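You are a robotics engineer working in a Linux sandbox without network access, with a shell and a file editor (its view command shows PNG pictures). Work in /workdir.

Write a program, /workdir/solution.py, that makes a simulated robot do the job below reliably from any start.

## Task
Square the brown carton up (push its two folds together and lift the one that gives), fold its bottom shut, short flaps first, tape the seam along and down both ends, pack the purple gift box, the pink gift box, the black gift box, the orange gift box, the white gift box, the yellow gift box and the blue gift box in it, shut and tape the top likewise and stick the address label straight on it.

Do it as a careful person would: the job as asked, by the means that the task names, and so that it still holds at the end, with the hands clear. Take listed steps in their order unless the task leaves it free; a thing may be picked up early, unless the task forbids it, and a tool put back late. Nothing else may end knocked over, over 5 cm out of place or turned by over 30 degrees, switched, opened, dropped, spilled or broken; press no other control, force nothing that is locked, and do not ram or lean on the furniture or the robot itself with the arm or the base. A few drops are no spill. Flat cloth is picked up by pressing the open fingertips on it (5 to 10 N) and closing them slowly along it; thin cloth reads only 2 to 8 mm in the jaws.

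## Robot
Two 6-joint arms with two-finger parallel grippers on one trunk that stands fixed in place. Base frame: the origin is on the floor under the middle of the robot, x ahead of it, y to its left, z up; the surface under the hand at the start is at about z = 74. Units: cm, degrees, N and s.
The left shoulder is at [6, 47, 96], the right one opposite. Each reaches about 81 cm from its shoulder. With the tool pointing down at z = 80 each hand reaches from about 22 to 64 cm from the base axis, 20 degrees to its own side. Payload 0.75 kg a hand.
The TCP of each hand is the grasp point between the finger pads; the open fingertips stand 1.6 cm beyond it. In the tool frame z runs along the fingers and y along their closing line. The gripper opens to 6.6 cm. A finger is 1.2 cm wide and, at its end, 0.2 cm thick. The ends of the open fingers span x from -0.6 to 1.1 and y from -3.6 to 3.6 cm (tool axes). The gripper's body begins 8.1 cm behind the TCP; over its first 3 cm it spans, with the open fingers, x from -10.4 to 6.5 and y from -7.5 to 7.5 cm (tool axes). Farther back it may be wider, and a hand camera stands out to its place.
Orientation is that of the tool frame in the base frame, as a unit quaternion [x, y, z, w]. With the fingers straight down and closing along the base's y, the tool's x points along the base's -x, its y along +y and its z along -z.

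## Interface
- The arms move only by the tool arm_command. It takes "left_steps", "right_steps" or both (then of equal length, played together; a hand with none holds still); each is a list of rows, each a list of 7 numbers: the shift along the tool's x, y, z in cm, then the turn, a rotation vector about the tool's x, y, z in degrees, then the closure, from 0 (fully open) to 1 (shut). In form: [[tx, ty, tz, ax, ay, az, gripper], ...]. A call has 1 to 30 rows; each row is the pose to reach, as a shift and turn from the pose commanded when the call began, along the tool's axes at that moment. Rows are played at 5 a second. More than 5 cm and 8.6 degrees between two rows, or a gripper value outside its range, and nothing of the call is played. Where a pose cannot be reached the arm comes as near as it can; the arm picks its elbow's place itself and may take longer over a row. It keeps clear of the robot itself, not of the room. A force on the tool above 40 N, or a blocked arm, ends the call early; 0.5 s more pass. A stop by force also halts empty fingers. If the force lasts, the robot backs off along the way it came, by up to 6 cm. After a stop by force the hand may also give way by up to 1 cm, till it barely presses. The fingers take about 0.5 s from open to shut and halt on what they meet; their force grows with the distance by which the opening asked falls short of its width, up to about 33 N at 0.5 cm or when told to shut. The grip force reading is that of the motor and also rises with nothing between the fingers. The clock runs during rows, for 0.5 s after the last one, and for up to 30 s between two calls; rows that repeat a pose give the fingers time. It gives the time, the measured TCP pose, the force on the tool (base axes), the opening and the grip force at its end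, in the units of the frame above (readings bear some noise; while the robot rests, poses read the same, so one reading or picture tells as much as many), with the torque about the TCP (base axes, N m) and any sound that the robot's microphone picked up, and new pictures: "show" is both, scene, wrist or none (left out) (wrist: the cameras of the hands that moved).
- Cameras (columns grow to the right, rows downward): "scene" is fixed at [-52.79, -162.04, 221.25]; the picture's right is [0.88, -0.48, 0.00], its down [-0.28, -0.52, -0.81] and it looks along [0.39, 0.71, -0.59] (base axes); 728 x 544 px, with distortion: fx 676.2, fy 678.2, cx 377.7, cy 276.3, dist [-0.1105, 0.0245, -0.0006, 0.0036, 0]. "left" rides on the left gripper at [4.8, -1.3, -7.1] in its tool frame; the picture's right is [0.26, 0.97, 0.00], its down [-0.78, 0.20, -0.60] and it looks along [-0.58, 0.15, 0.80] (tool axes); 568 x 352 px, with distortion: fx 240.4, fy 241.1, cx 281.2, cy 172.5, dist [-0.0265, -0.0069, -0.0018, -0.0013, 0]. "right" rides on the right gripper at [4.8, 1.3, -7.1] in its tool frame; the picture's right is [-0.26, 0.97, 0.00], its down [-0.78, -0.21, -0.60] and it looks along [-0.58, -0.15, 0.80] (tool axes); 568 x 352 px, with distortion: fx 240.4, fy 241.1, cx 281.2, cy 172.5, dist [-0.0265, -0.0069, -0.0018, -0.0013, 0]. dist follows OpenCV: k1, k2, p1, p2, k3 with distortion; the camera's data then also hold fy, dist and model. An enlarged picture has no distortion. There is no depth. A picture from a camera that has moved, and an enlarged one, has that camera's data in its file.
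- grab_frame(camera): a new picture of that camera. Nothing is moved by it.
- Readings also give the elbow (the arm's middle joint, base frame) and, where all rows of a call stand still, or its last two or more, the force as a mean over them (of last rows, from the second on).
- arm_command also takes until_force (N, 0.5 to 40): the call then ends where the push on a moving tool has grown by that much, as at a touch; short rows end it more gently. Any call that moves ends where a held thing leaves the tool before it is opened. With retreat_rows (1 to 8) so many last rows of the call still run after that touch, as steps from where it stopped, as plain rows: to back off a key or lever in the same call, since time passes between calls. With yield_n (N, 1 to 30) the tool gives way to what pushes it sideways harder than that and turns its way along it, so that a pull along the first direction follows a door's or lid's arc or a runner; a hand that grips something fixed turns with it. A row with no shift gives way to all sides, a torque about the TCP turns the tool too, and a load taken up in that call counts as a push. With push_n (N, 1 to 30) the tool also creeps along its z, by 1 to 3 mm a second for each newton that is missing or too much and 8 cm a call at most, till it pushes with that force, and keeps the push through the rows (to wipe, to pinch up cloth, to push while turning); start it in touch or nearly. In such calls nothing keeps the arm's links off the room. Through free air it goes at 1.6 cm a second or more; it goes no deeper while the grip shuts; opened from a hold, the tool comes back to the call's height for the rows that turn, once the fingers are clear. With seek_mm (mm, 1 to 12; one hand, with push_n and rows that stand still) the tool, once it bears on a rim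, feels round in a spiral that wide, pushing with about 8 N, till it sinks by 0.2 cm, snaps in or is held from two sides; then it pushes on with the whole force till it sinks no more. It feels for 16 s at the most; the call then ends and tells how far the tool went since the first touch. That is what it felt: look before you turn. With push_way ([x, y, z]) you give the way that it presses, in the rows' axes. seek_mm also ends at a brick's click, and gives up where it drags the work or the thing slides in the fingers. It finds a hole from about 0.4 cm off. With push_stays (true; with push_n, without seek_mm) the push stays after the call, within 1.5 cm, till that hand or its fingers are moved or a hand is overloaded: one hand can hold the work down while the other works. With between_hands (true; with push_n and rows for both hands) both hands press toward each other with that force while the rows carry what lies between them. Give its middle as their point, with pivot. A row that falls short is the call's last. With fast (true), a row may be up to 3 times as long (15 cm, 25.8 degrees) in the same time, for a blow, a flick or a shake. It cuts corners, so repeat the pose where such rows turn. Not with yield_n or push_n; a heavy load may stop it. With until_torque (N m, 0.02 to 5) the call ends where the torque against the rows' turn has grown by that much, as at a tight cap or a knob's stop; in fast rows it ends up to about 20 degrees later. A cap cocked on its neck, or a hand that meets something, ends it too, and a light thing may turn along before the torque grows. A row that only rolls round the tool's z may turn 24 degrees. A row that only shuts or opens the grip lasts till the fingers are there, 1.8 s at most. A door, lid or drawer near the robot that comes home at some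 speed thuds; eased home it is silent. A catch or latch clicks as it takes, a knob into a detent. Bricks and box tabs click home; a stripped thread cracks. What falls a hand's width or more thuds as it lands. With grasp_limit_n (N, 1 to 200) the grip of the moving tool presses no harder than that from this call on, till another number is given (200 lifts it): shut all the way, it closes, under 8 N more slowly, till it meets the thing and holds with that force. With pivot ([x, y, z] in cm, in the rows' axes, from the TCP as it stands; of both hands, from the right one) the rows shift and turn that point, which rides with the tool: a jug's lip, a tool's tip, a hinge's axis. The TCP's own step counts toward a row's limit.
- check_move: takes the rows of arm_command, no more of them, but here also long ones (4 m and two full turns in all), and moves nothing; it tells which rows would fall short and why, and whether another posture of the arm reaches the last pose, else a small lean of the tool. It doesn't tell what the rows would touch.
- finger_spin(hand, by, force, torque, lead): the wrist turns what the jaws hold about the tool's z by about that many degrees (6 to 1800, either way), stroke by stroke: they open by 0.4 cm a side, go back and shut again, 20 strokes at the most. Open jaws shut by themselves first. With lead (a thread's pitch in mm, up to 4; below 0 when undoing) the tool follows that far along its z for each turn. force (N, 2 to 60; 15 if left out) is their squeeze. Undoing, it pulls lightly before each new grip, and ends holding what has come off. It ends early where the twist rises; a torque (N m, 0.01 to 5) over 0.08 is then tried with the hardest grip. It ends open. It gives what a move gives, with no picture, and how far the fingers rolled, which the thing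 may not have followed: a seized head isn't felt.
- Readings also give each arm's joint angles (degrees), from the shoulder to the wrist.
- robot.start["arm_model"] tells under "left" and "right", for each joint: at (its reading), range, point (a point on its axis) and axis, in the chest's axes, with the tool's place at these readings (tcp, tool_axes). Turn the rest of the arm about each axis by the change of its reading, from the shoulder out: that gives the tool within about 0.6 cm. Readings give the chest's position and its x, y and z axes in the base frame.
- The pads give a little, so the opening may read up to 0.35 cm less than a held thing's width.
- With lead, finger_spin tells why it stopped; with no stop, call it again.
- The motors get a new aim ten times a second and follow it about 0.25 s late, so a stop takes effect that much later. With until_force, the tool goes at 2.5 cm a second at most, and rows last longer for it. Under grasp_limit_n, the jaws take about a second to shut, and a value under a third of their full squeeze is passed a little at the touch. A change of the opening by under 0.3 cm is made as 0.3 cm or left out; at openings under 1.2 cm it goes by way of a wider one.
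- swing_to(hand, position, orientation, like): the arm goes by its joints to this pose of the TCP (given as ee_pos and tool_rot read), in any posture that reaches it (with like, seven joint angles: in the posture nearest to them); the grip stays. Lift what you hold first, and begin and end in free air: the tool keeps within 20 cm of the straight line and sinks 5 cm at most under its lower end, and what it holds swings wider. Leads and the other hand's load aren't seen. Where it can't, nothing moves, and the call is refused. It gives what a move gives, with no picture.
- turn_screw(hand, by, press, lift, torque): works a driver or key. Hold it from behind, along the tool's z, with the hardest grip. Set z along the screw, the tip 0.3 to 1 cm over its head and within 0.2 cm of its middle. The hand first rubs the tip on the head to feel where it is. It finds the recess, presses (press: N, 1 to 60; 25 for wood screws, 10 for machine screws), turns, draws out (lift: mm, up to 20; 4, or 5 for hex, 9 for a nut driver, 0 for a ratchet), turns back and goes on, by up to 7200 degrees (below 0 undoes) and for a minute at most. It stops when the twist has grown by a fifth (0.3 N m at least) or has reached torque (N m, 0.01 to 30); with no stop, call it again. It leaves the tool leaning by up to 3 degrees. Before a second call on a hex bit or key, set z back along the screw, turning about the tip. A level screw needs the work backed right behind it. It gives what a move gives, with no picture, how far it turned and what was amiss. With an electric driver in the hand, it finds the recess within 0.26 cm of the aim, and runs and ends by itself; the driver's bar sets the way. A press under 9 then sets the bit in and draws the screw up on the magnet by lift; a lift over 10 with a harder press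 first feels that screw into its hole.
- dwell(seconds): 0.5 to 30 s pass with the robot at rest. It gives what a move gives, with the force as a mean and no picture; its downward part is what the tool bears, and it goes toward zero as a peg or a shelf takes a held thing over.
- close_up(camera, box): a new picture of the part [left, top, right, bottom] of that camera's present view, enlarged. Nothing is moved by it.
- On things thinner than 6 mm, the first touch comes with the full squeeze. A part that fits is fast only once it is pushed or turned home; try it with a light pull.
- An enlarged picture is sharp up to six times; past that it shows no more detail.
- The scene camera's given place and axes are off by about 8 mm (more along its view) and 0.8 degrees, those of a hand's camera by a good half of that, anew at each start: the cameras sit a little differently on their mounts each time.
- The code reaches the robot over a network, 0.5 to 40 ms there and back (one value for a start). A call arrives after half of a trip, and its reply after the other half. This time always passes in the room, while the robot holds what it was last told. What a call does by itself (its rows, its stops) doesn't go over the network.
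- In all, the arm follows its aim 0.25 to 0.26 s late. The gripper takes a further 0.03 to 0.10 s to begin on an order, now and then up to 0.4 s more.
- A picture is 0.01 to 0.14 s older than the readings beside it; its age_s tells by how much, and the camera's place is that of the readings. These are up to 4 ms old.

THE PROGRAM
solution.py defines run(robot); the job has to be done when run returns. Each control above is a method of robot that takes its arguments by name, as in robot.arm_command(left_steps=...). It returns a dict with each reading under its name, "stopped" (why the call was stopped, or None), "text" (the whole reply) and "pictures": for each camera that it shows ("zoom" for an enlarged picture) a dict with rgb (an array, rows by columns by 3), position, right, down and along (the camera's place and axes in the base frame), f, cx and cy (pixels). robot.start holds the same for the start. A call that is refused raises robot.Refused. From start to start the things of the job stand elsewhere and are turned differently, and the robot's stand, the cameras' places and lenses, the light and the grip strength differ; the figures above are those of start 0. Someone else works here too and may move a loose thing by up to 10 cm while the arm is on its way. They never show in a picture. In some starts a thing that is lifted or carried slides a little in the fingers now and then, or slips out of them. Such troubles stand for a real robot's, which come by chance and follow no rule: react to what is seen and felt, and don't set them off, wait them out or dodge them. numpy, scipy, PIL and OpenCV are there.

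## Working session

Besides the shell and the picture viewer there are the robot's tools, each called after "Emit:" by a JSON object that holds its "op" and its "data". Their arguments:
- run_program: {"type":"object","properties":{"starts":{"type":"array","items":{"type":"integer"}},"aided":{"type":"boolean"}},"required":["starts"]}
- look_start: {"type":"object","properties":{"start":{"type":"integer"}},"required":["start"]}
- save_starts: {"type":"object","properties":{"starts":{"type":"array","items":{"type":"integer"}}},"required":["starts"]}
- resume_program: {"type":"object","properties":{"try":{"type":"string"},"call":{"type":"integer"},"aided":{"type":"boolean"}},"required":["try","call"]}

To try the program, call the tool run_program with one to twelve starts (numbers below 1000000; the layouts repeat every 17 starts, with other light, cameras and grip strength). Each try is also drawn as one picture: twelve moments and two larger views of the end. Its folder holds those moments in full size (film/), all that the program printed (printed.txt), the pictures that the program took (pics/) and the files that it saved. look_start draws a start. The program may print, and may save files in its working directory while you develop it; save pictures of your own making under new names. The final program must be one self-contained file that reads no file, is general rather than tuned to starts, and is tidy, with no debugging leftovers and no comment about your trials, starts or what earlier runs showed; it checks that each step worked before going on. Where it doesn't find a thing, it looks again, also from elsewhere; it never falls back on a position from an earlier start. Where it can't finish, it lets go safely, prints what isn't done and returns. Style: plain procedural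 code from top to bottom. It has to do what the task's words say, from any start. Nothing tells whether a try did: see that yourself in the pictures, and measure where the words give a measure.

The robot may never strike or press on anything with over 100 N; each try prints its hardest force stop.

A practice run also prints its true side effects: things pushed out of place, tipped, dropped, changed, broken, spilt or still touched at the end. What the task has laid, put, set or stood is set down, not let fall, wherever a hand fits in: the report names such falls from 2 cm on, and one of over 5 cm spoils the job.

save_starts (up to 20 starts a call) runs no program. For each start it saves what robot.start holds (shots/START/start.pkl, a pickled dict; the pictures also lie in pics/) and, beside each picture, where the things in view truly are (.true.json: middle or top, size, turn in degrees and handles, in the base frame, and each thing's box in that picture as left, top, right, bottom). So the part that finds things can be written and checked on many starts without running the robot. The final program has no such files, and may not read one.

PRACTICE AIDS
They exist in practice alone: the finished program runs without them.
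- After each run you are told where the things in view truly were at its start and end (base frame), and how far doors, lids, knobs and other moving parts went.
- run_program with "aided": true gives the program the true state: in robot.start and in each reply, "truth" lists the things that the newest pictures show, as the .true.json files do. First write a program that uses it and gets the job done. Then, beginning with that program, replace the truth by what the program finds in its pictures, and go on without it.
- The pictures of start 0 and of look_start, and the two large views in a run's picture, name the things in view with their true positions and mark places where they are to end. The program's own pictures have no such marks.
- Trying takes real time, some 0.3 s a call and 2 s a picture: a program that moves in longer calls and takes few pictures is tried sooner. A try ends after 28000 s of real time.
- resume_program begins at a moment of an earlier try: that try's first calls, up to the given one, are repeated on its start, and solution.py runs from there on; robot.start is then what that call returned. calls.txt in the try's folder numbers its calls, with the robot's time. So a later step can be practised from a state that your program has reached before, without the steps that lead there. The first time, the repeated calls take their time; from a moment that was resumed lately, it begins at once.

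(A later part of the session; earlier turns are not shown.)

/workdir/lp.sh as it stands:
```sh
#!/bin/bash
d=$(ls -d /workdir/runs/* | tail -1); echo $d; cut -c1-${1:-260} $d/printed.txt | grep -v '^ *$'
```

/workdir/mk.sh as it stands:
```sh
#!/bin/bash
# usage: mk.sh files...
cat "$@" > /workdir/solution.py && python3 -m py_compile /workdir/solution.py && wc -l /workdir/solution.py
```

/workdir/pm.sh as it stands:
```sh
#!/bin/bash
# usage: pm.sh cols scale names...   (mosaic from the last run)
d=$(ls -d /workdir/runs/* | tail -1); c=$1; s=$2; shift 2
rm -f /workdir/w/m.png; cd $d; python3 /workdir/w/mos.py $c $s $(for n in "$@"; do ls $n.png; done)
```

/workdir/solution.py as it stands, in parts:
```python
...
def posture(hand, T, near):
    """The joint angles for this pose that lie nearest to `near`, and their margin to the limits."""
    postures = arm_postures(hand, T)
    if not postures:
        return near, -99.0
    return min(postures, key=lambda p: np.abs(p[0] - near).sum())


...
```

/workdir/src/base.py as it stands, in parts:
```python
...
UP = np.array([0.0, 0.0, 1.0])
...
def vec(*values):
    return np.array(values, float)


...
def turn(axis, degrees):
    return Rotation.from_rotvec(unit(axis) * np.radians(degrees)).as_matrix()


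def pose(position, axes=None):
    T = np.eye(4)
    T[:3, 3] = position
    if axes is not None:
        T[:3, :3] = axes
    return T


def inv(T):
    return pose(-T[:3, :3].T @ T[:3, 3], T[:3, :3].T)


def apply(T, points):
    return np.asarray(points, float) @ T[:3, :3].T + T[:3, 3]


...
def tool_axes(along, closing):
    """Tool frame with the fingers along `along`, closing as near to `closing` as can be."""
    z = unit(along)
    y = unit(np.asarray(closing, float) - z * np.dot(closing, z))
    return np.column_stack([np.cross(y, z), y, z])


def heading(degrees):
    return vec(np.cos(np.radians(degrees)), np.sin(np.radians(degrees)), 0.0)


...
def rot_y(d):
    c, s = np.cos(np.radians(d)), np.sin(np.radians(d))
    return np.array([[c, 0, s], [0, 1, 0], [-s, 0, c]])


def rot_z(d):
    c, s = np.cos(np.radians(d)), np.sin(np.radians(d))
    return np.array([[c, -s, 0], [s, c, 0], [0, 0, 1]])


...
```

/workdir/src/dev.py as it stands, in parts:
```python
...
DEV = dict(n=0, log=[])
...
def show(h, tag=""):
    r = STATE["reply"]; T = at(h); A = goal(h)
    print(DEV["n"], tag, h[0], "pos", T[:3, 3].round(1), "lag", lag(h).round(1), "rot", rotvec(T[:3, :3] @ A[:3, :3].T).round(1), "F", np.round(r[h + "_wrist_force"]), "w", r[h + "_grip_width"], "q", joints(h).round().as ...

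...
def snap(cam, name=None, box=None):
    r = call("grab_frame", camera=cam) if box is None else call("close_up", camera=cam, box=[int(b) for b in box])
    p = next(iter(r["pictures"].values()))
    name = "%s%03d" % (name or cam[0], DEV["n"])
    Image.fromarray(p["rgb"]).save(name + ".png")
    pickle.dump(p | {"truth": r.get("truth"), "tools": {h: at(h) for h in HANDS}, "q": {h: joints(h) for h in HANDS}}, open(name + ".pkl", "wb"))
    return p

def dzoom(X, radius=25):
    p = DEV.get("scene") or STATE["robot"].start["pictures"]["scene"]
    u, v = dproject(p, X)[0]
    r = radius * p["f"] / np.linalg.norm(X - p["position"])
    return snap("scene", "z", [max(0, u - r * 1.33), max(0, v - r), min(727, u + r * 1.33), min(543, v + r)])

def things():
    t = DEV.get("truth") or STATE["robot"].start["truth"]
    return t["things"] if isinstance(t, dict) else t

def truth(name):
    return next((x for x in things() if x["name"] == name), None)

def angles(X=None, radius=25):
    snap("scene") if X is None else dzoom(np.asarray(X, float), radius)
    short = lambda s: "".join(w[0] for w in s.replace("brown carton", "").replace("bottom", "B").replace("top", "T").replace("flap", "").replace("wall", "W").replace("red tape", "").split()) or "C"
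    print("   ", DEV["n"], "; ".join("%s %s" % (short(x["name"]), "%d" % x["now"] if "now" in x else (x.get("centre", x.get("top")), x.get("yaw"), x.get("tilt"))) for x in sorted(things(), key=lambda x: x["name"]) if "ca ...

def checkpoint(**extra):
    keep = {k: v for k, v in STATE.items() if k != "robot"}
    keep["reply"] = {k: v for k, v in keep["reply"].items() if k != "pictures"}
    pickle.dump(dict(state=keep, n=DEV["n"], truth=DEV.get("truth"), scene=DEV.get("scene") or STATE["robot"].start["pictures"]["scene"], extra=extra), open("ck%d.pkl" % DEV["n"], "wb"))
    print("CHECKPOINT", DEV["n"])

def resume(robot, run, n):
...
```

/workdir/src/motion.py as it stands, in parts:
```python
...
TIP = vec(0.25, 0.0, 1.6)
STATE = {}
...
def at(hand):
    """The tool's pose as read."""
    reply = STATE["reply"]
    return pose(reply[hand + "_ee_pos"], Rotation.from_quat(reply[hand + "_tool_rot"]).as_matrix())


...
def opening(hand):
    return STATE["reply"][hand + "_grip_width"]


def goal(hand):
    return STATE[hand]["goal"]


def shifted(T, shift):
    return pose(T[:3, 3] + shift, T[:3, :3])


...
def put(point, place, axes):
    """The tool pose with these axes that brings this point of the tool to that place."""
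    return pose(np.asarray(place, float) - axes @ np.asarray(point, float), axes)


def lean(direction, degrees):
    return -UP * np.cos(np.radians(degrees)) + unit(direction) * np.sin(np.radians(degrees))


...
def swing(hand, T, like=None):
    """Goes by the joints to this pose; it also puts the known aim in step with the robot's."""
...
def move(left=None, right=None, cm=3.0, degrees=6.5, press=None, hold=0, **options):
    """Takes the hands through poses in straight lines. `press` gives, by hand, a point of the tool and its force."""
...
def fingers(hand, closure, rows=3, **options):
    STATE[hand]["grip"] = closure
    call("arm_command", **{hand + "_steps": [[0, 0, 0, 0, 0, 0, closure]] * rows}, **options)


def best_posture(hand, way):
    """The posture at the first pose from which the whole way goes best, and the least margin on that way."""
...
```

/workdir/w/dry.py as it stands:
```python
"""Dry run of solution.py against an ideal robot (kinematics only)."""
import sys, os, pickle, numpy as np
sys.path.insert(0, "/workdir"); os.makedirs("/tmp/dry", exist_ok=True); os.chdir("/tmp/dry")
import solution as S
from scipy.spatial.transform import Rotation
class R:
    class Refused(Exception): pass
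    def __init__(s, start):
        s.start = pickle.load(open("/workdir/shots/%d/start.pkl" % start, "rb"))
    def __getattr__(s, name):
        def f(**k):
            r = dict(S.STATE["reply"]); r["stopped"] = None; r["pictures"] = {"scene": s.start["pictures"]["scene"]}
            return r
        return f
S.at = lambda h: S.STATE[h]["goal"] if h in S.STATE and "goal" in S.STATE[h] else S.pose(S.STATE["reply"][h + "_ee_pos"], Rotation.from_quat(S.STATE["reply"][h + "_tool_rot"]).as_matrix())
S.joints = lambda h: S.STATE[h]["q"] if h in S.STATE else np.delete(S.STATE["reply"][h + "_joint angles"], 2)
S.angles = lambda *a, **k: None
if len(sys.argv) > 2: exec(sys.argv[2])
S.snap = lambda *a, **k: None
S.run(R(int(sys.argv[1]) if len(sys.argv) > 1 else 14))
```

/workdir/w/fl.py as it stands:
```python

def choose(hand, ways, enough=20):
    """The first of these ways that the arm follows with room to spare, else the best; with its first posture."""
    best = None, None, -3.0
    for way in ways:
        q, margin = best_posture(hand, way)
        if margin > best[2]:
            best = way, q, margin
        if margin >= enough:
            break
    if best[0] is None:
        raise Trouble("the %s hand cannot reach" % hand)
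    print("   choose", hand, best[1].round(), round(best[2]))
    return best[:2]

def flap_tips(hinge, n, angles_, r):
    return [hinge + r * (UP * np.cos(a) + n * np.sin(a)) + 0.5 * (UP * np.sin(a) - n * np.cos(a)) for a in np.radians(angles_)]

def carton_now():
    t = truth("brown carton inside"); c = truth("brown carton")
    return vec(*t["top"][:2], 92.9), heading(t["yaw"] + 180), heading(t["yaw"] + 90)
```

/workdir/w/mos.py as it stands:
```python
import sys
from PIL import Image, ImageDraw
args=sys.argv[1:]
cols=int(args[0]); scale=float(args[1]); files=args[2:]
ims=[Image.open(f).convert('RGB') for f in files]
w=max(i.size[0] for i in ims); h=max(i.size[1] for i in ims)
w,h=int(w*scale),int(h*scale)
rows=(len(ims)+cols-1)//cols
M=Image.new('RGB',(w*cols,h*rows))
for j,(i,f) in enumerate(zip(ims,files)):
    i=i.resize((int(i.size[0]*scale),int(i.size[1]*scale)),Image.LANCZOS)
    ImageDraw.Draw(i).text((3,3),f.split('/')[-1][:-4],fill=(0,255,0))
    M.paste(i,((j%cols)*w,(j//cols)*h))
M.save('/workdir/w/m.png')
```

```bash
cd /workdir && ./lp.sh 200; ./pm.sh 3 0.5 'z*'
```

```text
/workdir/runs/042_start14
   choose right [ 53.   5.  90.  21.  56. 141.] 31
    79 C ([30.7, -10.7, 87.6], -48.0, 90); bB -1; fB 0; i ([37.2, -4.9, 92.1], -48.0, None); lB 88; lW 87; rB 85; rW 87
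CHECKPOINT 79
   choose left [36. 33. 51. 36. 76. 83.] 30
   choose right [ 62. -10. 107. -14.  52.  25.] 34
82  l pos [ 43.9   2.  100. ] lag [1.3 1.1 0.2] rot [ 0.3 -0.8  1.4] F [13. -2.  3.] w 0.0 q [39 32 64 37 64 79]
82  r pos [ 31.3 -10.  100.3] lag [-0.3  0.   0.1] rot [-0.1  0.1  0. ] F [-8. -8. -0.] w 0.0 q [ 60   0 108 -14  42  26]
    83 C ([30.7, -10.8, 87.6], -48.0, 90); bB 11; bW 91; fB 19; i ([37.2, -5.1, 92.1], -48.0, None); lB 88; lW 88; rB 85
84  l pos [41.3 -0.5 98. ] lag [1.2 0.8 0.6] rot [-0.4 -0.9  1.2] F [6. 3. 7.] w 0.0 q [43 31 69 37 58 80]
84  r pos [33.9 -7.8 97.8] lag [-0.2 -0.   0. ] rot [0.2 0.2 0.1] F [-6. -8.  2.] w 0.0 q [ 58   7 104 -14  38  24]
    85 C ([30.5, -11.0, 87.6], -49.0, 90); bB 51; bW 90; fB 55; i ([37.1, -5.3, 92.1], -49.0, None); lB 88; lW 89; rB 88
86  l pos [40.4 -1.5 95.4] lag [1.1 0.5 0.9] rot [-0.8 -1.   1. ] F [4. 3. 9.] w 0.0 q [45 33 72 39 53 77]
86  r pos [34.8 -7.  95.3] lag [-0.   0.   0.4] rot [ 0.3 -0.1  0.1] F [-2. -1.  7.] w 0.0 q [ 58  10 104 -15  34  26]
    87 C ([30.5, -11.0, 87.6], -49.0, 90); bB 85; bW 91; fB 82; i ([37.0, -5.4, 92.1], -49.0, None); lB 89; lW 89; rB 89
88  l pos [40.5 -1.7 94.9] lag [1.  0.1 2.6] rot [-2.3 -1.6  0.9] F [ 4.  7. 21.] w 0.0 q [45 33 74 42 51 74]
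88  r pos [35.  -6.9 94.4] lag [0.4 0.4 1.6] rot [ 1.5 -1.2  0.2] F [-2. -3. 19.] w 0.0 q [ 58  11 106 -17  30  28]
    89 C ([30.6, -10.9, 87.6], -49.0, 90); bB 90; bW 91; fB 90; i ([37.2, -5.3, 92.1], -49.0, None); lB 90; lW 89; rB 90
CHECKPOINT 89
    91 C ([30.4, -11.1, 87.6], -49.0, 90); bB 47; bW 89; fB 46; i ([37.0, -5.4, 92.1], -49.0, None); lB 88; lW 90; rB 87
CHECKPOINT 91
```

View /workdir/w/m.png

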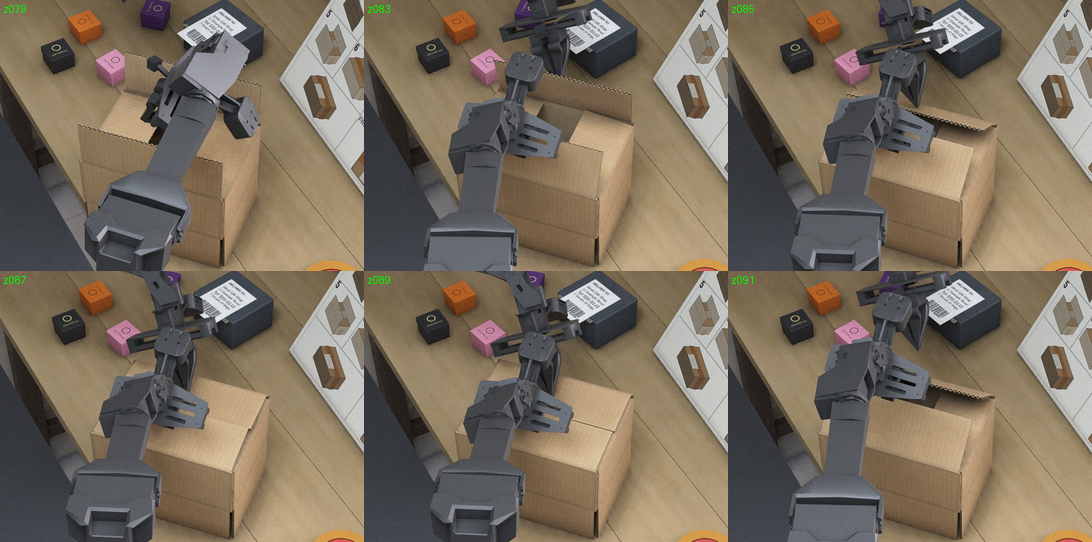

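```bash
cd /workdir; ls runs/024*/*.png runs/025*/*.png runs/023*/*.png | tr '\n' ' '; python3 w/mos.py 3 0.62 runs/002_start13/gun.png runs/003_start13/gun_all.png runs/003_start13/gun_front.png runs/024_start14/z1.png runs/024_start14/z2.png $(ls runs/025_start14/z*.png | sed -n 8p)
```

```text
runs/023_start14/film.png runs/024_start14/film.png runs/024_start14/g0.png runs/024_start14/g1.png runs/024_start14/g2.png runs/024_start14/g3.png runs/024_start14/g4.png runs/024_start14/z1.png runs/024_start14/z2.png runs/024_start14/z3.png runs/025_start14/film.png runs/025_start14/h1.png runs/025_start14/h2.png runs/025_start14/z015.png runs/025_start14/z017.png runs/025_start14/z019.png runs/025_start14/z021.png runs/025_start14/z023.png runs/025_start14/z026.png runs/025_start14/z029.png runs/025_start14/z031.png runs/025_start14/z033.png runs/025_start14/z035.png runs/025_start14/z037.png 
```

View /workdir/w/m.png

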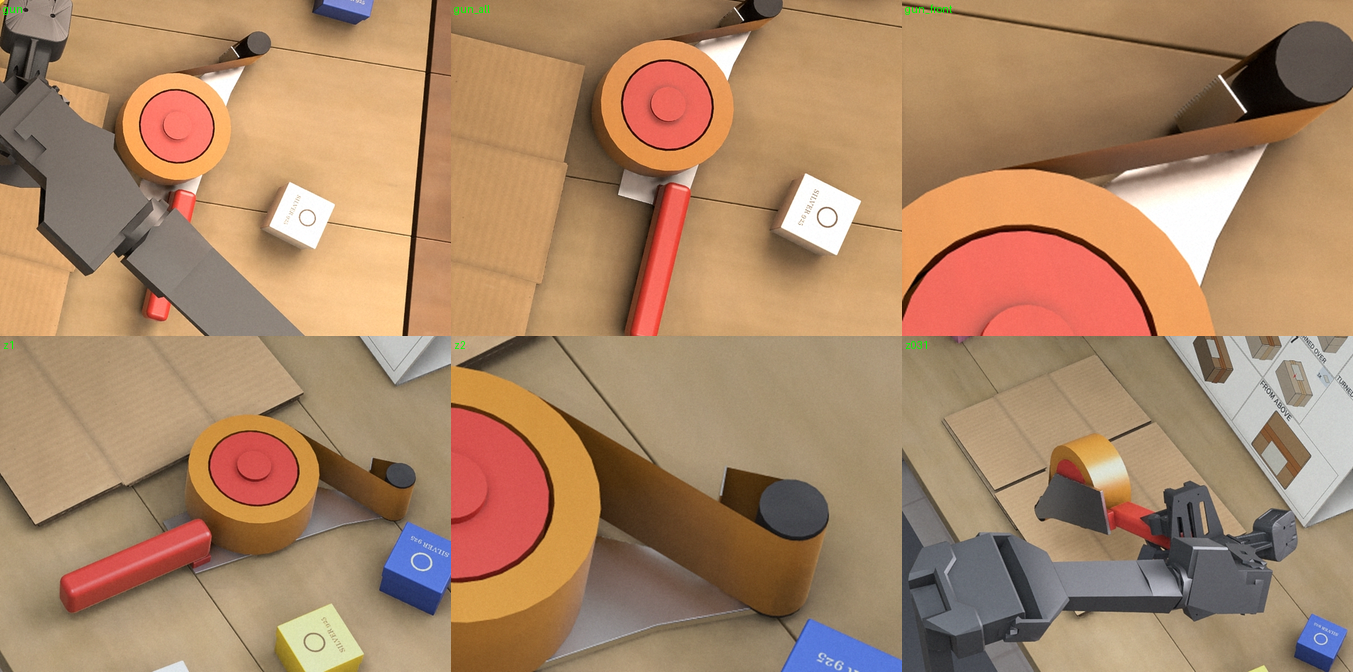

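```bash
cd /workdir && cat > w/gun.py <<'EOF'

ROLLER = vec(14.15, -5.1, 0.0)
GRIP = vec(-7.5, -1.69, 0.0)

def gun_in_tool(droop, pivot=(0, 0, -0.3), along=GRIP[0]):
    return pose(pivot, rot_y(droop) @ np.diag([-1.0, 1.0, -1.0])) @ pose(-vec(along, GRIP[1], 0))

def gun_pose(roller, d, psi):
    """Gun pose with the roller's centre there, travelling along d, the handle psi degrees over d."""
    x = -(d * np.cos(np.radians(psi)) + UP * np.sin(np.radians(psi)))
    z = np.cross(UP, d)
    return put(ROLLER, roller, np.column_stack([x, np.cross(z, x), z]))

def gun(tag, X=None, radius=22):
    dzoom(apply(at("right"), (0, 0, 6)) if X is None else X, radius)
    g = truth("red tape gun")
    extra = [x for x in things() if "tape" in x["name"] and "gun" not in x["name"]]
    if g:
        I = inv(at("right")); c = apply(I, g["centre"])
        print("   ", tag, DEV["n"], "tilt", g.get("tilt"), "yaw", g["yaw"], "centre in tool", c.round(1), "droop", round(np.degrees(np.arctan2(c[2] + 0.3, -c[0]))), "handle", apply(I, g["handles"][0]).round(1) if "handles" in g else None, "w", opening("right"), extra)
    else: print("   ", tag, DEV["n"], extra)
EOF
cat > w/e23.py <<'EOF'

def trial(robot):
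    resume(robot, 42, 91)
    mid = vec(37.0, -5.4, 92.9); u = heading(131); v = heading(41)
    def hold(roll):
        R = tool_axes(lean(-u, 40), roll * v)
        return [put(TIP, mid + 6.5 * u + z * UP, R) for z in (12, 7, -0.8)]
    move(right=shifted(goal("right"), -v * 10 + UP * 3 - u * 5))
    way, q = choose("left", [hold(r) for r in (-1, 1)])
    STATE["left"]["grip"] = 0.0
    swing("left", way[0], q); move(left=way[1]); move(left=way[2], cm=1); show("left"); angles(mid, 22)
    dzoom(vec(46, -33, 76), 18); g = truth("red tape gun") or dict(centre=(46.2, -33.2, 76.7), yaw=-3); print(g)
    G = pose(vec(*g["centre"][:2], 76.7), rot_z(g["yaw"]))
    T = G @ inv(gun_in_tool(0))
    STATE["right"]["grip"] = 0.0
    swing("right", shifted(T, UP * 22)); move(right=shifted(T, UP * 4)); move(right=T, cm=1); fingers("right", 1, 5, grasp_limit_n=200); show("right"); gun("gripped")
    checkpoint(G=G)
    move(right=shifted(T, UP * 27), cm=2); gun("lifted")
    STATE["right"]["load"] = (vec(-3, 1, 8), 4.5 * UP)
    for droop in (0, 15, 30, 45, 60):
        M = inv(gun_in_tool(droop))
        way = [gun_pose(mid + a * u + b * UP, u, psi) @ M for a, b, psi in ((-20, -5, 90), (-13.2, -5, 90), (-13.2, 1.2, 80), (-8, 1.2, 60), (12, 1.2, 45), (13.2, -5, 25), (13.2, -5, 60))]
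        print(droop, best_posture("right", way), best_posture("right", [goal("right")] + way))
    M = inv(gun_in_tool(30))
    A = gun_pose(mid - 22 * u - 3 * UP, u, 90) @ M
    q, m = best_posture("right", [A, gun_pose(mid + 13.2 * u - 5 * UP, u, 25) @ M])
    swing("right", shifted(goal("right"), UP * 8)); swing("right", A, q); show("right"); gun("turned")
    checkpoint(G=G)
    fingers("right", 1, 8, grasp_limit_n=10); gun("loose"); fingers("right", 1, 6, grasp_limit_n=200); gun("firm"); snap("right")
    checkpoint(G=G)
EOF
./mk.sh src/base.py src/motion.py src/dev.py w/fl.py w/gun.py w/e23.py
sed -i 's/^S.snap = .*/S.snap = lambda *a, **k: None\nS.gun = lambda *a, **k: None/' w/dry.py
python3 w/dry.py 14 | grep -v '^ *$'
```

```text
455 /workdir/solution.py
   choose left [ 64.  10.  85. -14.  46.  21.] 36
95  l pos [32.2  0.1 93.5] lag [0. 0. 0.] rot [0. 0. 0.] F [-2.  2. -4.] w 0.0 q [ 64  17 101 -24  25  34]
{'centre': (46.2, -33.2, 76.7), 'yaw': -3}
99  r pos [ 38.6 -34.5  76.4] lag [0. 0. 0.] rot [0. 0. 0.] F [ 0. -0. -3.] w 0.0 q [ 21  24 121   0  35  24]
CHECKPOINT 99
0 (None, -99.0) (None, -99.0)
15 (array([  19.69,    0.42,  111.74,  -74.14,  -21.41, -112.74]), np.float64(-45.57071582398797)) (array([  20.97,   -1.74,   97.05, -180.  ,  -84.69, -156.03]), np.float64(-45.57071582398797))
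30 (None, -99.0) (None, -99.0)
45 (None, -99.0) (None, -99.0)
60 (None, -99.0) (None, -99.0)
102  r pos [ 53.9 -24.4 111.4] lag [0. 0. 0.] rot [0. 0. 0.] F [ 0. -0. -3.] w 0.0 q [ 18   2  97  42  31 130]
CHECKPOINT 102
CHECKPOINT 104
```

```bash
cd /workdir && cat > w/t11.py <<'EOF'
import sys; sys.path.insert(0,"/workdir")
from solution import *
def margin(mid, hd, sign, droop, show=False, roll=1):
    u = heading(hd) * sign
    M = inv(gun_in_tool(droop))
    way = [gun_pose(mid + a * u + b * UP, u, psi) @ M for a, b, psi in ((-17, -5, 90), (-13.2, -5, 90), (-13.2, 1.2, 80), (-8, 1.2, 60), (2, 1.2, 50), (12, 1.2, 40), (13.2, -5, 25), (13.2, -5, 60))]
    q, m = best_posture("right", way)
    if show and q is not None:
        for T in way:
            q, mm = posture("right", T, q); print("     ", q.round(), round(mm))
    return m
if __name__ == "__main__":
  for z in (92.9, 84.5):
    for hd in (90, 110, 131, 150, 180):
        print("z", z, "hd", hd, " ".join("%d:%3d" % (dr, margin(vec(37, -5.4, z), hd, sign, dr)) for sign, dr in ((1, 0), (1, 15), (1, 30), (1, 45), (1, 60), (1, 75), (1,90), (-1, 90), (-1, 105), (-1, 120), (-1, 135), (-1, 150), (-1, 165), (-1, 180))))
EOF
python3 w/t11.py
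```

```text
z 92.9 hd 90 0:-99 15:-99 30:-99 45:-99 60:-99 75:-99 90:-99 90:-99 105:-99 120:-99 135:-99 150:-99 165:-99 180:-99
z 92.9 hd 110 0:-99 15:-99 30:-99 45:-99 60:-99 75:-99 90:-99 90:-99 105:-99 120:-99 135:-99 150:  2 165:  6 180: 27
z 92.9 hd 131 0:-99 15:-45 30:-99 45:-99 60:-99 75:-99 90:-99 90:-99 105:-99 120:  6 135: 30 150: 22 165:-41 180: 27
z 92.9 hd 150 0:-99 15: -5 30:-99 45:-99 60:-99 75:-99 90:-99 90:-99 105:-99 120:-99 135:-99 150: 14 165:-44 180: 24
z 92.9 hd 180 0:-99 15:-99 30:-99 45:-99 60:-99 75:-99 90:-99 90:-99 105:-99 120:-99 135:-99 150:-99 165:-99 180:-99
z 84.5 hd 90 0:-99 15:-99 30:-99 45:-99 60:-99 75:-99 90:-99 90:-99 105:-99 120:-99 135:-99 150:-99 165:-99 180:-99
z 84.5 hd 110 0:-99 15:-99 30:-99 45:-99 60:-99 75:-99 90:-99 90:-99 105:-99 120:-99 135:  3 150:-17 165: 25 180: 22
z 84.5 hd 131 0:-99 15:-99 30:-99 45:-99 60:-99 75:-99 90:-99 90:-99 105: -1 120: 20 135: 26 150:-24 165: 20 180: 31
z 84.5 hd 150 0:-99 15:-99 30:-95 45:-99 60:-99 75:-99 90:-99 90:-99 105:-99 120:-99 135:-99 150:  8 165: 11 180: 21
z 84.5 hd 180 0:-99 15:-99 30:-95 45:-99 60:-99 75:-99 90:-99 90:-99 105:-99 120:-99 135:-99 150:-99 165:-99 180:-99
```

```bash
cd /workdir
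cat > w/e23.py <<'EOF'

def trial(robot):
    resume(robot, 42, 89)
    mid = vec(37.1, -5.3, 92.9); u = heading(131); v = heading(41)
    tip = apply(goal("right"), TIP)
    Rr = turn(u, -22) @ goal("right")[:3, :3]
    if Rr[2, 2] < goal("right")[2, 2]: Rr = turn(u, 22) @ goal("right")[:3, :3]
    move(right=put(TIP, vec(*tip[:2], 92.0), Rr), left=shifted(goal("left"), UP * 11 + v * 5)); angles(mid, 22)
    g = np.radians(33); w = u * np.sin(g) + v * np.cos(g); c = u * np.cos(g) - v * np.sin(g)
    def hold(roll):
        R = tool_axes(lean(-w, 46), roll * c)
        W = [put(TIP, p + 3.45 * c, R) for p in flap_tips(mid + 8.55 * v - 9.4 * u, -v, np.arange(25, 96, 10), 6.6)]
        return [shifted(W[0], 4 * UP)] + W + [shifted(W[-1], -1.0 * UP)]
    way, q = choose("left", [hold(r) for r in (-1, 1)])
    STATE["left"]["grip"] = 0.0
    move(left=way[:2]); move(left=way[2:], cm=1); show("left"); angles(mid, 22)
    move(right=shifted(goal("right"), UP * 12 - v * 8)); show("left"); angles(mid, 22)
    dzoom(vec(46, -33, 76), 18); g = truth("red tape gun") or dict(centre=(46.2, -33.2, 76.7), yaw=-3); print(g)
    G = pose(vec(*g["centre"][:2], 76.7), rot_z(g["yaw"]))
    T = G @ inv(gun_in_tool(0))
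    STATE["right"]["grip"] = 0.0
    swing("right", shifted(T, UP * 22)); move(right=shifted(T, UP * 4)); move(right=T, cm=1); fingers("right", 1, 5, grasp_limit_n=200); show("right"); gun("gripped")
    checkpoint(G=G)
    move(right=shifted(T, UP * 27), cm=2); gun("lifted")
    STATE["right"]["load"] = (vec(0, 1, 8), 4.5 * UP)
    M = inv(gun_in_tool(135))
    A = gun_pose(vec(40, -30, 82), -u, 90) @ M
    move(right=A); show("right"); gun("turned")
    checkpoint(G=G)
    fingers("right", 1, 8, grasp_limit_n=10); gun("loose"); fingers("right", 1, 6, grasp_limit_n=200); gun("firm"); snap("right")
    checkpoint(G=G)
EOF
./mk.sh src/base.py src/motion.py src/dev.py w/fl.py w/gun.py w/e23.py
python3 w/dry.py 14 | grep -v '^ *$'
```

```text
456 /workdir/solution.py
TROUBLE 90 the left hand cannot reach
```

```bash
cd /workdir && sed -i 's/np.radians(33)/np.radians(38)/; s/8.55 \* v - 9.4 \* u/8.55 * v - 6.5 * u/; s/lean(-w, 46)/lean(-w, 48)/; s/shifted(W\[0\], 4 \* UP)/shifted(W[0], 3 * UP + 2 * w)/' w/e23.py; ./mk.sh src/base.py src/motion.py src/dev.py w/fl.py w/gun.py w/e23.py
python3 w/dry.py 14 | grep -v '^ *$'
```

```text
456 /workdir/solution.py
   choose left [ 41.  38.  51.  43.  69. -68.] 27
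92  l pos [39.6 -7.3 93.1] lag [0. 0. 0.] rot [0. 0. 0.] F [ 4.  7. 21.] w 0.0 q [ 47  43  61  48  54 -76]
93  l pos [39.6 -7.3 93.1] lag [0. 0. 0.] rot [0. 0. 0.] F [ 4.  7. 21.] w 0.0 q [ 47  43  61  48  54 -76]
{'centre': (46.2, -33.2, 76.7), 'yaw': -3}
97  r pos [ 38.6 -34.5  76.4] lag [0. 0. 0.] rot [0. 0. 0.] F [-2. -3. 19.] w 0.0 q [ 21  24 121   0  35  24]
CHECKPOINT 97
99  r pos [ 37.9 -27.3 103.4] lag [0. 0. 0.] rot [0. 0. 0.] F [-2. -3. 19.] w 0.0 q [ 26 -21 127  21  31 -28]
CHECKPOINT 99
CHECKPOINT 101
```

```bash
cd /workdir && sed -i 's/for r in (-1, 1)\])/for r in (1,)])/' w/e23.py; ./mk.sh src/base.py src/motion.py src/dev.py w/fl.py w/gun.py w/e23.py
python3 w/dry.py 14 | grep -v '^ *$' | head -3
```

```text
456 /workdir/solution.py
   choose left [ 41.  37.  52.  44.  69. 111.] 27
92  l pos [39.7 -6.9 92.7] lag [0. 0. 0.] rot [0. 0. 0.] F [ 4.  7. 21.] w 0.0 q [ 47  43  63  49  53 103]
93  l pos [39.7 -6.9 92.7] lag [0. 0. 0.] rot [0. 0. 0.] F [ 4.  7. 21.] w 0.0 q [ 47  43  63  49  53 103]
```

Emit:
{"op": "resume_program", "data": {"try": "042_start14", "call": 89, "aided": true}}

```text
start 14: the program ran to its end; ended at 162 s after 22 calls; force stops 0; side effects: order carton back bottom is still touched; order carton front bottom is still touched; order gun is still touched; picture: runs/043_start14/film.png
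truly, at the start (base frame, cm): brown carton middle [45.9, 2.7, 74.2], turned -89.0 degrees; purple gift box middle [57.8, 40.5, 75.9], turned -136.0 degrees; brown carton inside top [41.4, 2.6, 82.8], turned -89.0 degrees; pink gift box middle [43.4, 30.6, 75.9], turned -79.0 degrees; black gift box middle [35.3, 38.9, 75.9], turned 1.0 degrees; orange gift box middle [43.5, 44.0, 75.9], turned 94.0 degrees; white gift box middle [33.1, -46.1, 75.9], turned 173.0 degrees; yellow gift box middle [46.2, -47.7, 75.9], turned 86.0 degrees; blue gift box middle [57.9, -45.5, 75.9], turned 121.0 degrees; address label middle [62.5, 25.3, 81.5], turned -79.0 degrees; brown carton left bottom flap middle [36.9, 6.1, 74.9], turned to 0.0 degrees (shut 90.0, open 0.0); brown carton back bottom flap middle [36.8, -14.4, 75.2], turned to 0.0 degrees (shut 90.0, open 0.0); brown carton left wall middle [45.9, 6.2, 74.9], turned to 2.0 degrees (shut 90.0, open 0.0); brown carton right bottom flap middle [37.2, -17.9, 74.5], turned to -0.0 degrees (shut 90.0, open 0.0); brown carton front bottom flap middle [36.5, 2.5, 74.2], turned to 0.0 degrees (shut 90.0, open 0.0); brown carton back wall middle [46.2, -14.3, 75.2], turned to 178.0 degrees (shut 90.0, open 0.0)
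truly, at the end (base frame, cm): brown carton middle [30.1, -10.6, 87.6], turned -50.0 degrees; purple gift box middle [57.8, 40.5, 75.9], turned -136.0 degrees; brown carton inside top [36.7, -5.0, 92.1], turned -50.0 degrees; pink gift box middle [43.4, 30.6, 75.9], turned -79.0 degrees; black gift box middle [35.3, 38.9, 75.9], turned 1.0 degrees; orange gift box middle [43.5, 44.0, 75.9], turned 94.0 degrees; white gift box middle [33.1, -46.1, 75.9], turned 173.0 degrees; yellow gift box middle [46.2, -47.7, 75.9], turned 86.0 degrees; blue gift box middle [57.6, -46.4, 75.9], turned 121.0 degrees; address label middle [62.5, 25.3, 81.5], turned -79.0 degrees; brown carton right bottom flap middle [42.1, -11.2, 92.3], turned to 90.2 degrees (shut 90.0, open 0.0); brown carton back bottom flap middle [40.5, -2.7, 93.1], turned to 85.2 degrees (shut 90.0, open 0.0); brown carton front bottom flap middle [33.4, -7.9, 92.7], turned to 90.3 degrees (shut 90.0, open 0.0); brown carton right wall middle [44.8, -14.6, 87.6], turned to 87.7 degrees (shut 90.0, open 0.0); brown carton back wall middle [43.7, 0.1, 87.6], turned to 92.3 degrees (shut 90.0, open 0.0); brown carton left bottom flap middle [31.7, 0.6, 92.3], turned to 90.8 degrees (shut 90.0, open 0.0)
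truly, parts that move: brown carton left bottom flap turns from 90 (shut) to 0 (open) degrees: 0 at the start, 0 to 92.3 on the way, 90.8 at the end; brown carton back bottom flap turns from 90 (shut) to 0 (open) degrees: 0 at the start, -1.5 to 90.3 on the way, 85.2 at the end; brown carton left wall turns from 90 (shut) to 0 (open) degrees: 2 at the start, 2 to 89.2 on the way, 89.1 at the end; brown carton right bottom flap turns from 90 (shut) to 0 (open) degrees: -0 at the start, -0 to 93.5 on the way, 90.2 at the end; brown carton front bottom flap turns from 90 (shut) to 0 (open) degrees: 0 at the start, -1.5 to 90.3 on the way, 90.3 at the end; brown carton back wall turns from 90 (shut) to 0 (open) degrees: 178 at the start, 90.8 to 178 on the way, 92.3 at the end; brown carton right wall turns from 90 (shut) to 0 (open) degrees: 87.7 at the start, 87.7 to 89.1 on the way, 87.7 at the end
] 27
93  l pos [40.1 -7.2 95.3] lag [ 0.5 -0.3  2.6] rot [-2.5 -0.   1.4] F [ 5. -2. 16.] w 6.59 q [ 47  41  62  50  53 104]
    94 C ([30.4, -11.1, 87.6], -49.0, 90); bB 85; bW 91; fB 90; i ([36.9, -5.5, 92.1], -49.0, None); lB 90; rB 90; rW 89
95  l pos [40.1 -7.3 95.3] lag [ 0.4 -0.4  2.6] rot [-2.7  0.   1.5] F [ 4. -3. 17.] w 6.59 q [ 47  41  62  50  53 104]
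    96 C ([30.3, -11.2, 87.6], -49.0, 90); bB 85; bW 91; fB 90; i ([36.9, -5.5, 92.1], -49.0, None); lB 90; rB 90; rW 89
{'centre': (46.2, -33.2, 76.7), 'yaw': -3}
101  r pos [ 38.5 -34.6  76.3] lag [-0.1 -0.1 -0.1] rot [ 0.1  0.3 -0.4] F [ 2. -0.  7.] w 2.32 q [ 21  24 121   0  35  24]
    gripped 102 tilt 0 yaw -12.0 centre in tool [-8.5  0.6 -0.6] droop -2 handle [ 1.   0.3 -0.6] w 2.32 []
CHECKPOINT 102
    lifted 104 []
105  r pos [ 38.9 -27.8 104.5] lag [ 1.  -0.6  1.1] rot [-0.5 -2.9 -0.2] F [ 9. -3.  0.] w 2.3 q [ 25 -21 126  20  30 -30]
    turned 106 []
CHECKPOINT 106
    loose 108 []
    firm 110 []
CHECKPOINT 111
```

```bash
cd /workdir && ./lp.sh 200; ./pm.sh 4 0.45 'z*' 'r*'
```

```text
/workdir/runs/043_start14
    91 C ([30.6, -11.0, 87.6], -49.0, 90); bB 46; bW 90; fB 90; i ([37.1, -5.3, 92.1], -49.0, None); lB 90; lW 89; rB 90
   choose left [ 41.  37.  52.  44.  69. 111.] 27
93  l pos [40.1 -7.2 95.3] lag [ 0.5 -0.3  2.6] rot [-2.5 -0.   1.4] F [ 5. -2. 16.] w 6.59 q [ 47  41  62  50  53 104]
    94 C ([30.4, -11.1, 87.6], -49.0, 90); bB 85; bW 91; fB 90; i ([36.9, -5.5, 92.1], -49.0, None); lB 90; rB 90; rW 89
95  l pos [40.1 -7.3 95.3] lag [ 0.4 -0.4  2.6] rot [-2.7  0.   1.5] F [ 4. -3. 17.] w 6.59 q [ 47  41  62  50  53 104]
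    96 C ([30.3, -11.2, 87.6], -49.0, 90); bB 85; bW 91; fB 90; i ([36.9, -5.5, 92.1], -49.0, None); lB 90; rB 90; rW 89
{'centre': (46.2, -33.2, 76.7), 'yaw': -3}
101  r pos [ 38.5 -34.6  76.3] lag [-0.1 -0.1 -0.1] rot [ 0.1  0.3 -0.4] F [ 2. -0.  7.] w 2.32 q [ 21  24 121   0  35  24]
    gripped 102 tilt 0 yaw -12.0 centre in tool [-8.5  0.6 -0.6] droop -2 handle [ 1.   0.3 -0.6] w 2.32 []
CHECKPOINT 102
    lifted 104 []
105  r pos [ 38.9 -27.8 104.5] lag [ 1.  -0.6  1.1] rot [-0.5 -2.9 -0.2] F [ 9. -3.  0.] w 2.3 q [ 25 -21 126  20  30 -30]
    turned 106 []
CHECKPOINT 106
    loose 108 []
    firm 110 []
CHECKPOINT 111
```

View /workdir/w/m.png

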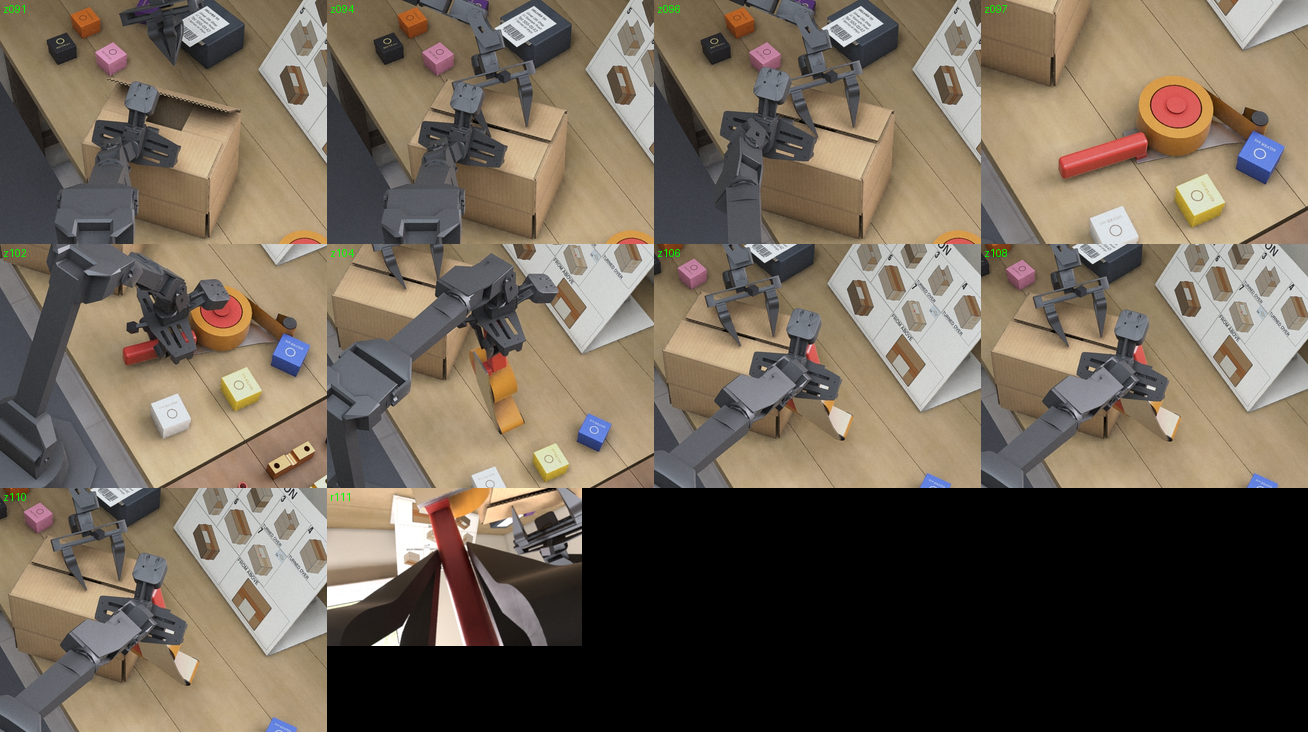

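```bash
cd /workdir; python3 - <<'EOF'
s=open('w/gun.py').read()
s=s[:s.index("def gun(tag")]+'''def gun(tag, X=None, radius=22, cams=()):
    dzoom(apply(at("right"), (0, 0, 6)) if X is None else X, radius)
    for cam in (None,) + tuple(cams):
        if cam: snap(cam)
        g = truth("red tape gun")
        extra = [x for x in things() if "tape" in x["name"] and "gun" not in x["name"]]
        if extra: print(extra)
        if g:
            I = inv(at("right")); c = apply(I, g["centre"]); hd = apply(I, g["handles"][0])
            print("   ", tag, DEV["n"], cam, "tilt", g.get("tilt"), "yaw", g["yaw"], "centre", g["centre"], "handle", g["handles"][0], "in tool", c.round(1), hd.round(1), "droop", round(np.degrees(np.arctan2(c[2] - hd[2], hd[0] - c[0]))), "w", opening("right"))
'''
open('w/gun.py','w').write(s)
EOF
cat > w/e24.py <<'EOF'

def trial(robot):
    resume(robot, 43, 111)
    mid = vec(36.7, -5.0, 92.9); u = heading(130); v = heading(40)
    M = inv(gun_in_tool(135))
    P = lambda a, b, c, psi: gun_pose(mid + a * u + b * v + c * UP, -u, psi) @ M
    gun("", cams=("right",))
    move(right=[P(-20, -16, 3, 85), P(0, -13, 4, 80), P(13, -7, 4, 78), P(16, -4, 2, 78), P(16.5, 0, -2, 80), P(16, 0, -5, 88)]); show("right")
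    gun("pre", mid + 13 * u + 5 * UP, 22, cams=("left", "right")); gun("pre", mid + 14 * u - 3 * UP, 10)
    checkpoint()
EOF
./mk.sh src/base.py src/motion.py src/dev.py w/fl.py w/gun.py w/e24.py
python3 w/dry.py 14 | grep -v '^ *$' | head
```

```text
437 /workdir/solution.py
112  r pos [ 24.9   9.4 109.4] lag [0. 0. 0.] rot [0. 0. 0.] F [ 8. -4. -3.] w 2.32 q [ 80  24  60 -30  61  48]
CHECKPOINT 112
```

Emit:
{"op": "resume_program", "data": {"try": "043_start14", "call": 111, "aided": true}}

```text
start 14: the program ran to its end; ended at 168 s after 7 calls; force stops 0; side effects: order carton back bottom is still touched; order carton front bottom is still touched; order gun is still touched; picture: runs/044_start14/film.png
truly, at the start (base frame, cm): brown carton middle [45.9, 2.7, 74.2], turned -89.0 degrees; purple gift box middle [57.8, 40.5, 75.9], turned -136.0 degrees; brown carton inside top [41.4, 2.6, 82.8], turned -89.0 degrees; pink gift box middle [43.4, 30.6, 75.9], turned -79.0 degrees; black gift box middle [35.3, 38.9, 75.9], turned 1.0 degrees; orange gift box middle [43.5, 44.0, 75.9], turned 94.0 degrees; white gift box middle [33.1, -46.1, 75.9], turned 173.0 degrees; yellow gift box middle [46.2, -47.7, 75.9], turned 86.0 degrees; blue gift box middle [57.9, -45.5, 75.9], turned 121.0 degrees; address label middle [62.5, 25.3, 81.5], turned -79.0 degrees; brown carton left bottom flap middle [36.9, 6.1, 74.9], turned to 0.0 degrees (shut 90.0, open 0.0); brown carton back bottom flap middle [36.8, -14.4, 75.2], turned to 0.0 degrees (shut 90.0, open 0.0); brown carton left wall middle [45.9, 6.2, 74.9], turned to 2.0 degrees (shut 90.0, open 0.0); brown carton right bottom flap middle [37.2, -17.9, 74.5], turned to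 -0.0 degrees (shut 90.0, open 0.0); brown carton front bottom flap middle [36.5, 2.5, 74.2], turned to 0.0 degrees (shut 90.0, open 0.0); brown carton back wall middle [46.2, -14.3, 75.2], turned to 178.0 degrees (shut 90.0, open 0.0)
truly, at the end (base frame, cm): brown carton middle [29.9, -10.5, 87.6], turned -50.0 degrees; purple gift box middle [57.8, 40.5, 75.9], turned -136.0 degrees; brown carton inside top [36.5, -5.0, 92.1], turned -50.0 degrees; pink gift box middle [43.4, 30.6, 75.9], turned -79.0 degrees; orange gift box middle [43.5, 44.0, 75.9], turned 94.0 degrees; white gift box middle [33.1, -46.1, 75.9], turned 173.0 degrees; yellow gift box middle [46.2, -47.7, 75.9], turned 86.0 degrees; blue gift box middle [57.6, -46.4, 75.9], turned 121.0 degrees; address label middle [62.5, 25.3, 81.5], turned -79.0 degrees; brown carton right bottom flap middle [41.9, -11.2, 92.3], turned to 90.2 degrees (shut 90.0, open 0.0); brown carton back bottom flap middle [40.3, -2.7, 93.1], turned to 85.1 degrees (shut 90.0, open 0.0); brown carton front bottom flap middle [33.2, -7.8, 92.7], turned to 90.3 degrees (shut 90.0, open 0.0); brown carton right wall middle [44.5, -14.6, 87.6], turned to 87.7 degrees (shut 90.0, open 0.0); brown carton back wall middle [43.7, 0.0, 87.6], turned to 92.3 degrees (shut 90.0, open 0.0); brown carton left bottom flap middle [31.6, 0.7, 92.3], turned to 90.8 degrees (shut 90.0, open 0.0); red tape gun middle [25.2, 13.2, 101.7], turned 94.0 degrees
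truly, parts that move: brown carton left bottom flap turns from 90 (shut) to 0 (open) degrees: 0 at the start, 0 to 90.8 on the way, 90.8 at the end; brown carton back bottom flap turns from 90 (shut) to 0 (open) degrees: 0 at the start, 0 to 90.3 on the way, 85.1 at the end; brown carton left wall turns from 90 (shut) to 0 (open) degrees: 2 at the start, 2 to 89.1 on the way, 89.1 at the end; brown carton right bottom flap turns from 90 (shut) to 0 (open) degrees: -0 at the start, -0 to 90.7 on the way, 90.2 at the end; brown carton front bottom flap turns from 90 (shut) to 0 (open) degrees: 0 at the start, 0 to 90.3 on the way, 90.3 at the end; brown carton back wall turns from 90 (shut) to 0 (open) degrees: 178 at the start, 90.9 to 178 on the way, 92.3 at the end; brown carton right wall turns from 90 (shut) to 0 (open) degrees: 89 at the start, 87.7 to 89.1 on the way, 87.7 at the end
114  r pos [ 25.1   9.6 110.5] lag [0.3 0.2 1.1] rot [ 1.5 -1.4  0.4] F [ -1. -10.  -8.] w 2.16 q [ 80  24  60 -31  60  47]
CHECKPOINT 118
```

```bash
cd /workdir && ./pm.sh 3 0.6 'z*' 'l1*' 'r1*'
```

```text
(no output)
```

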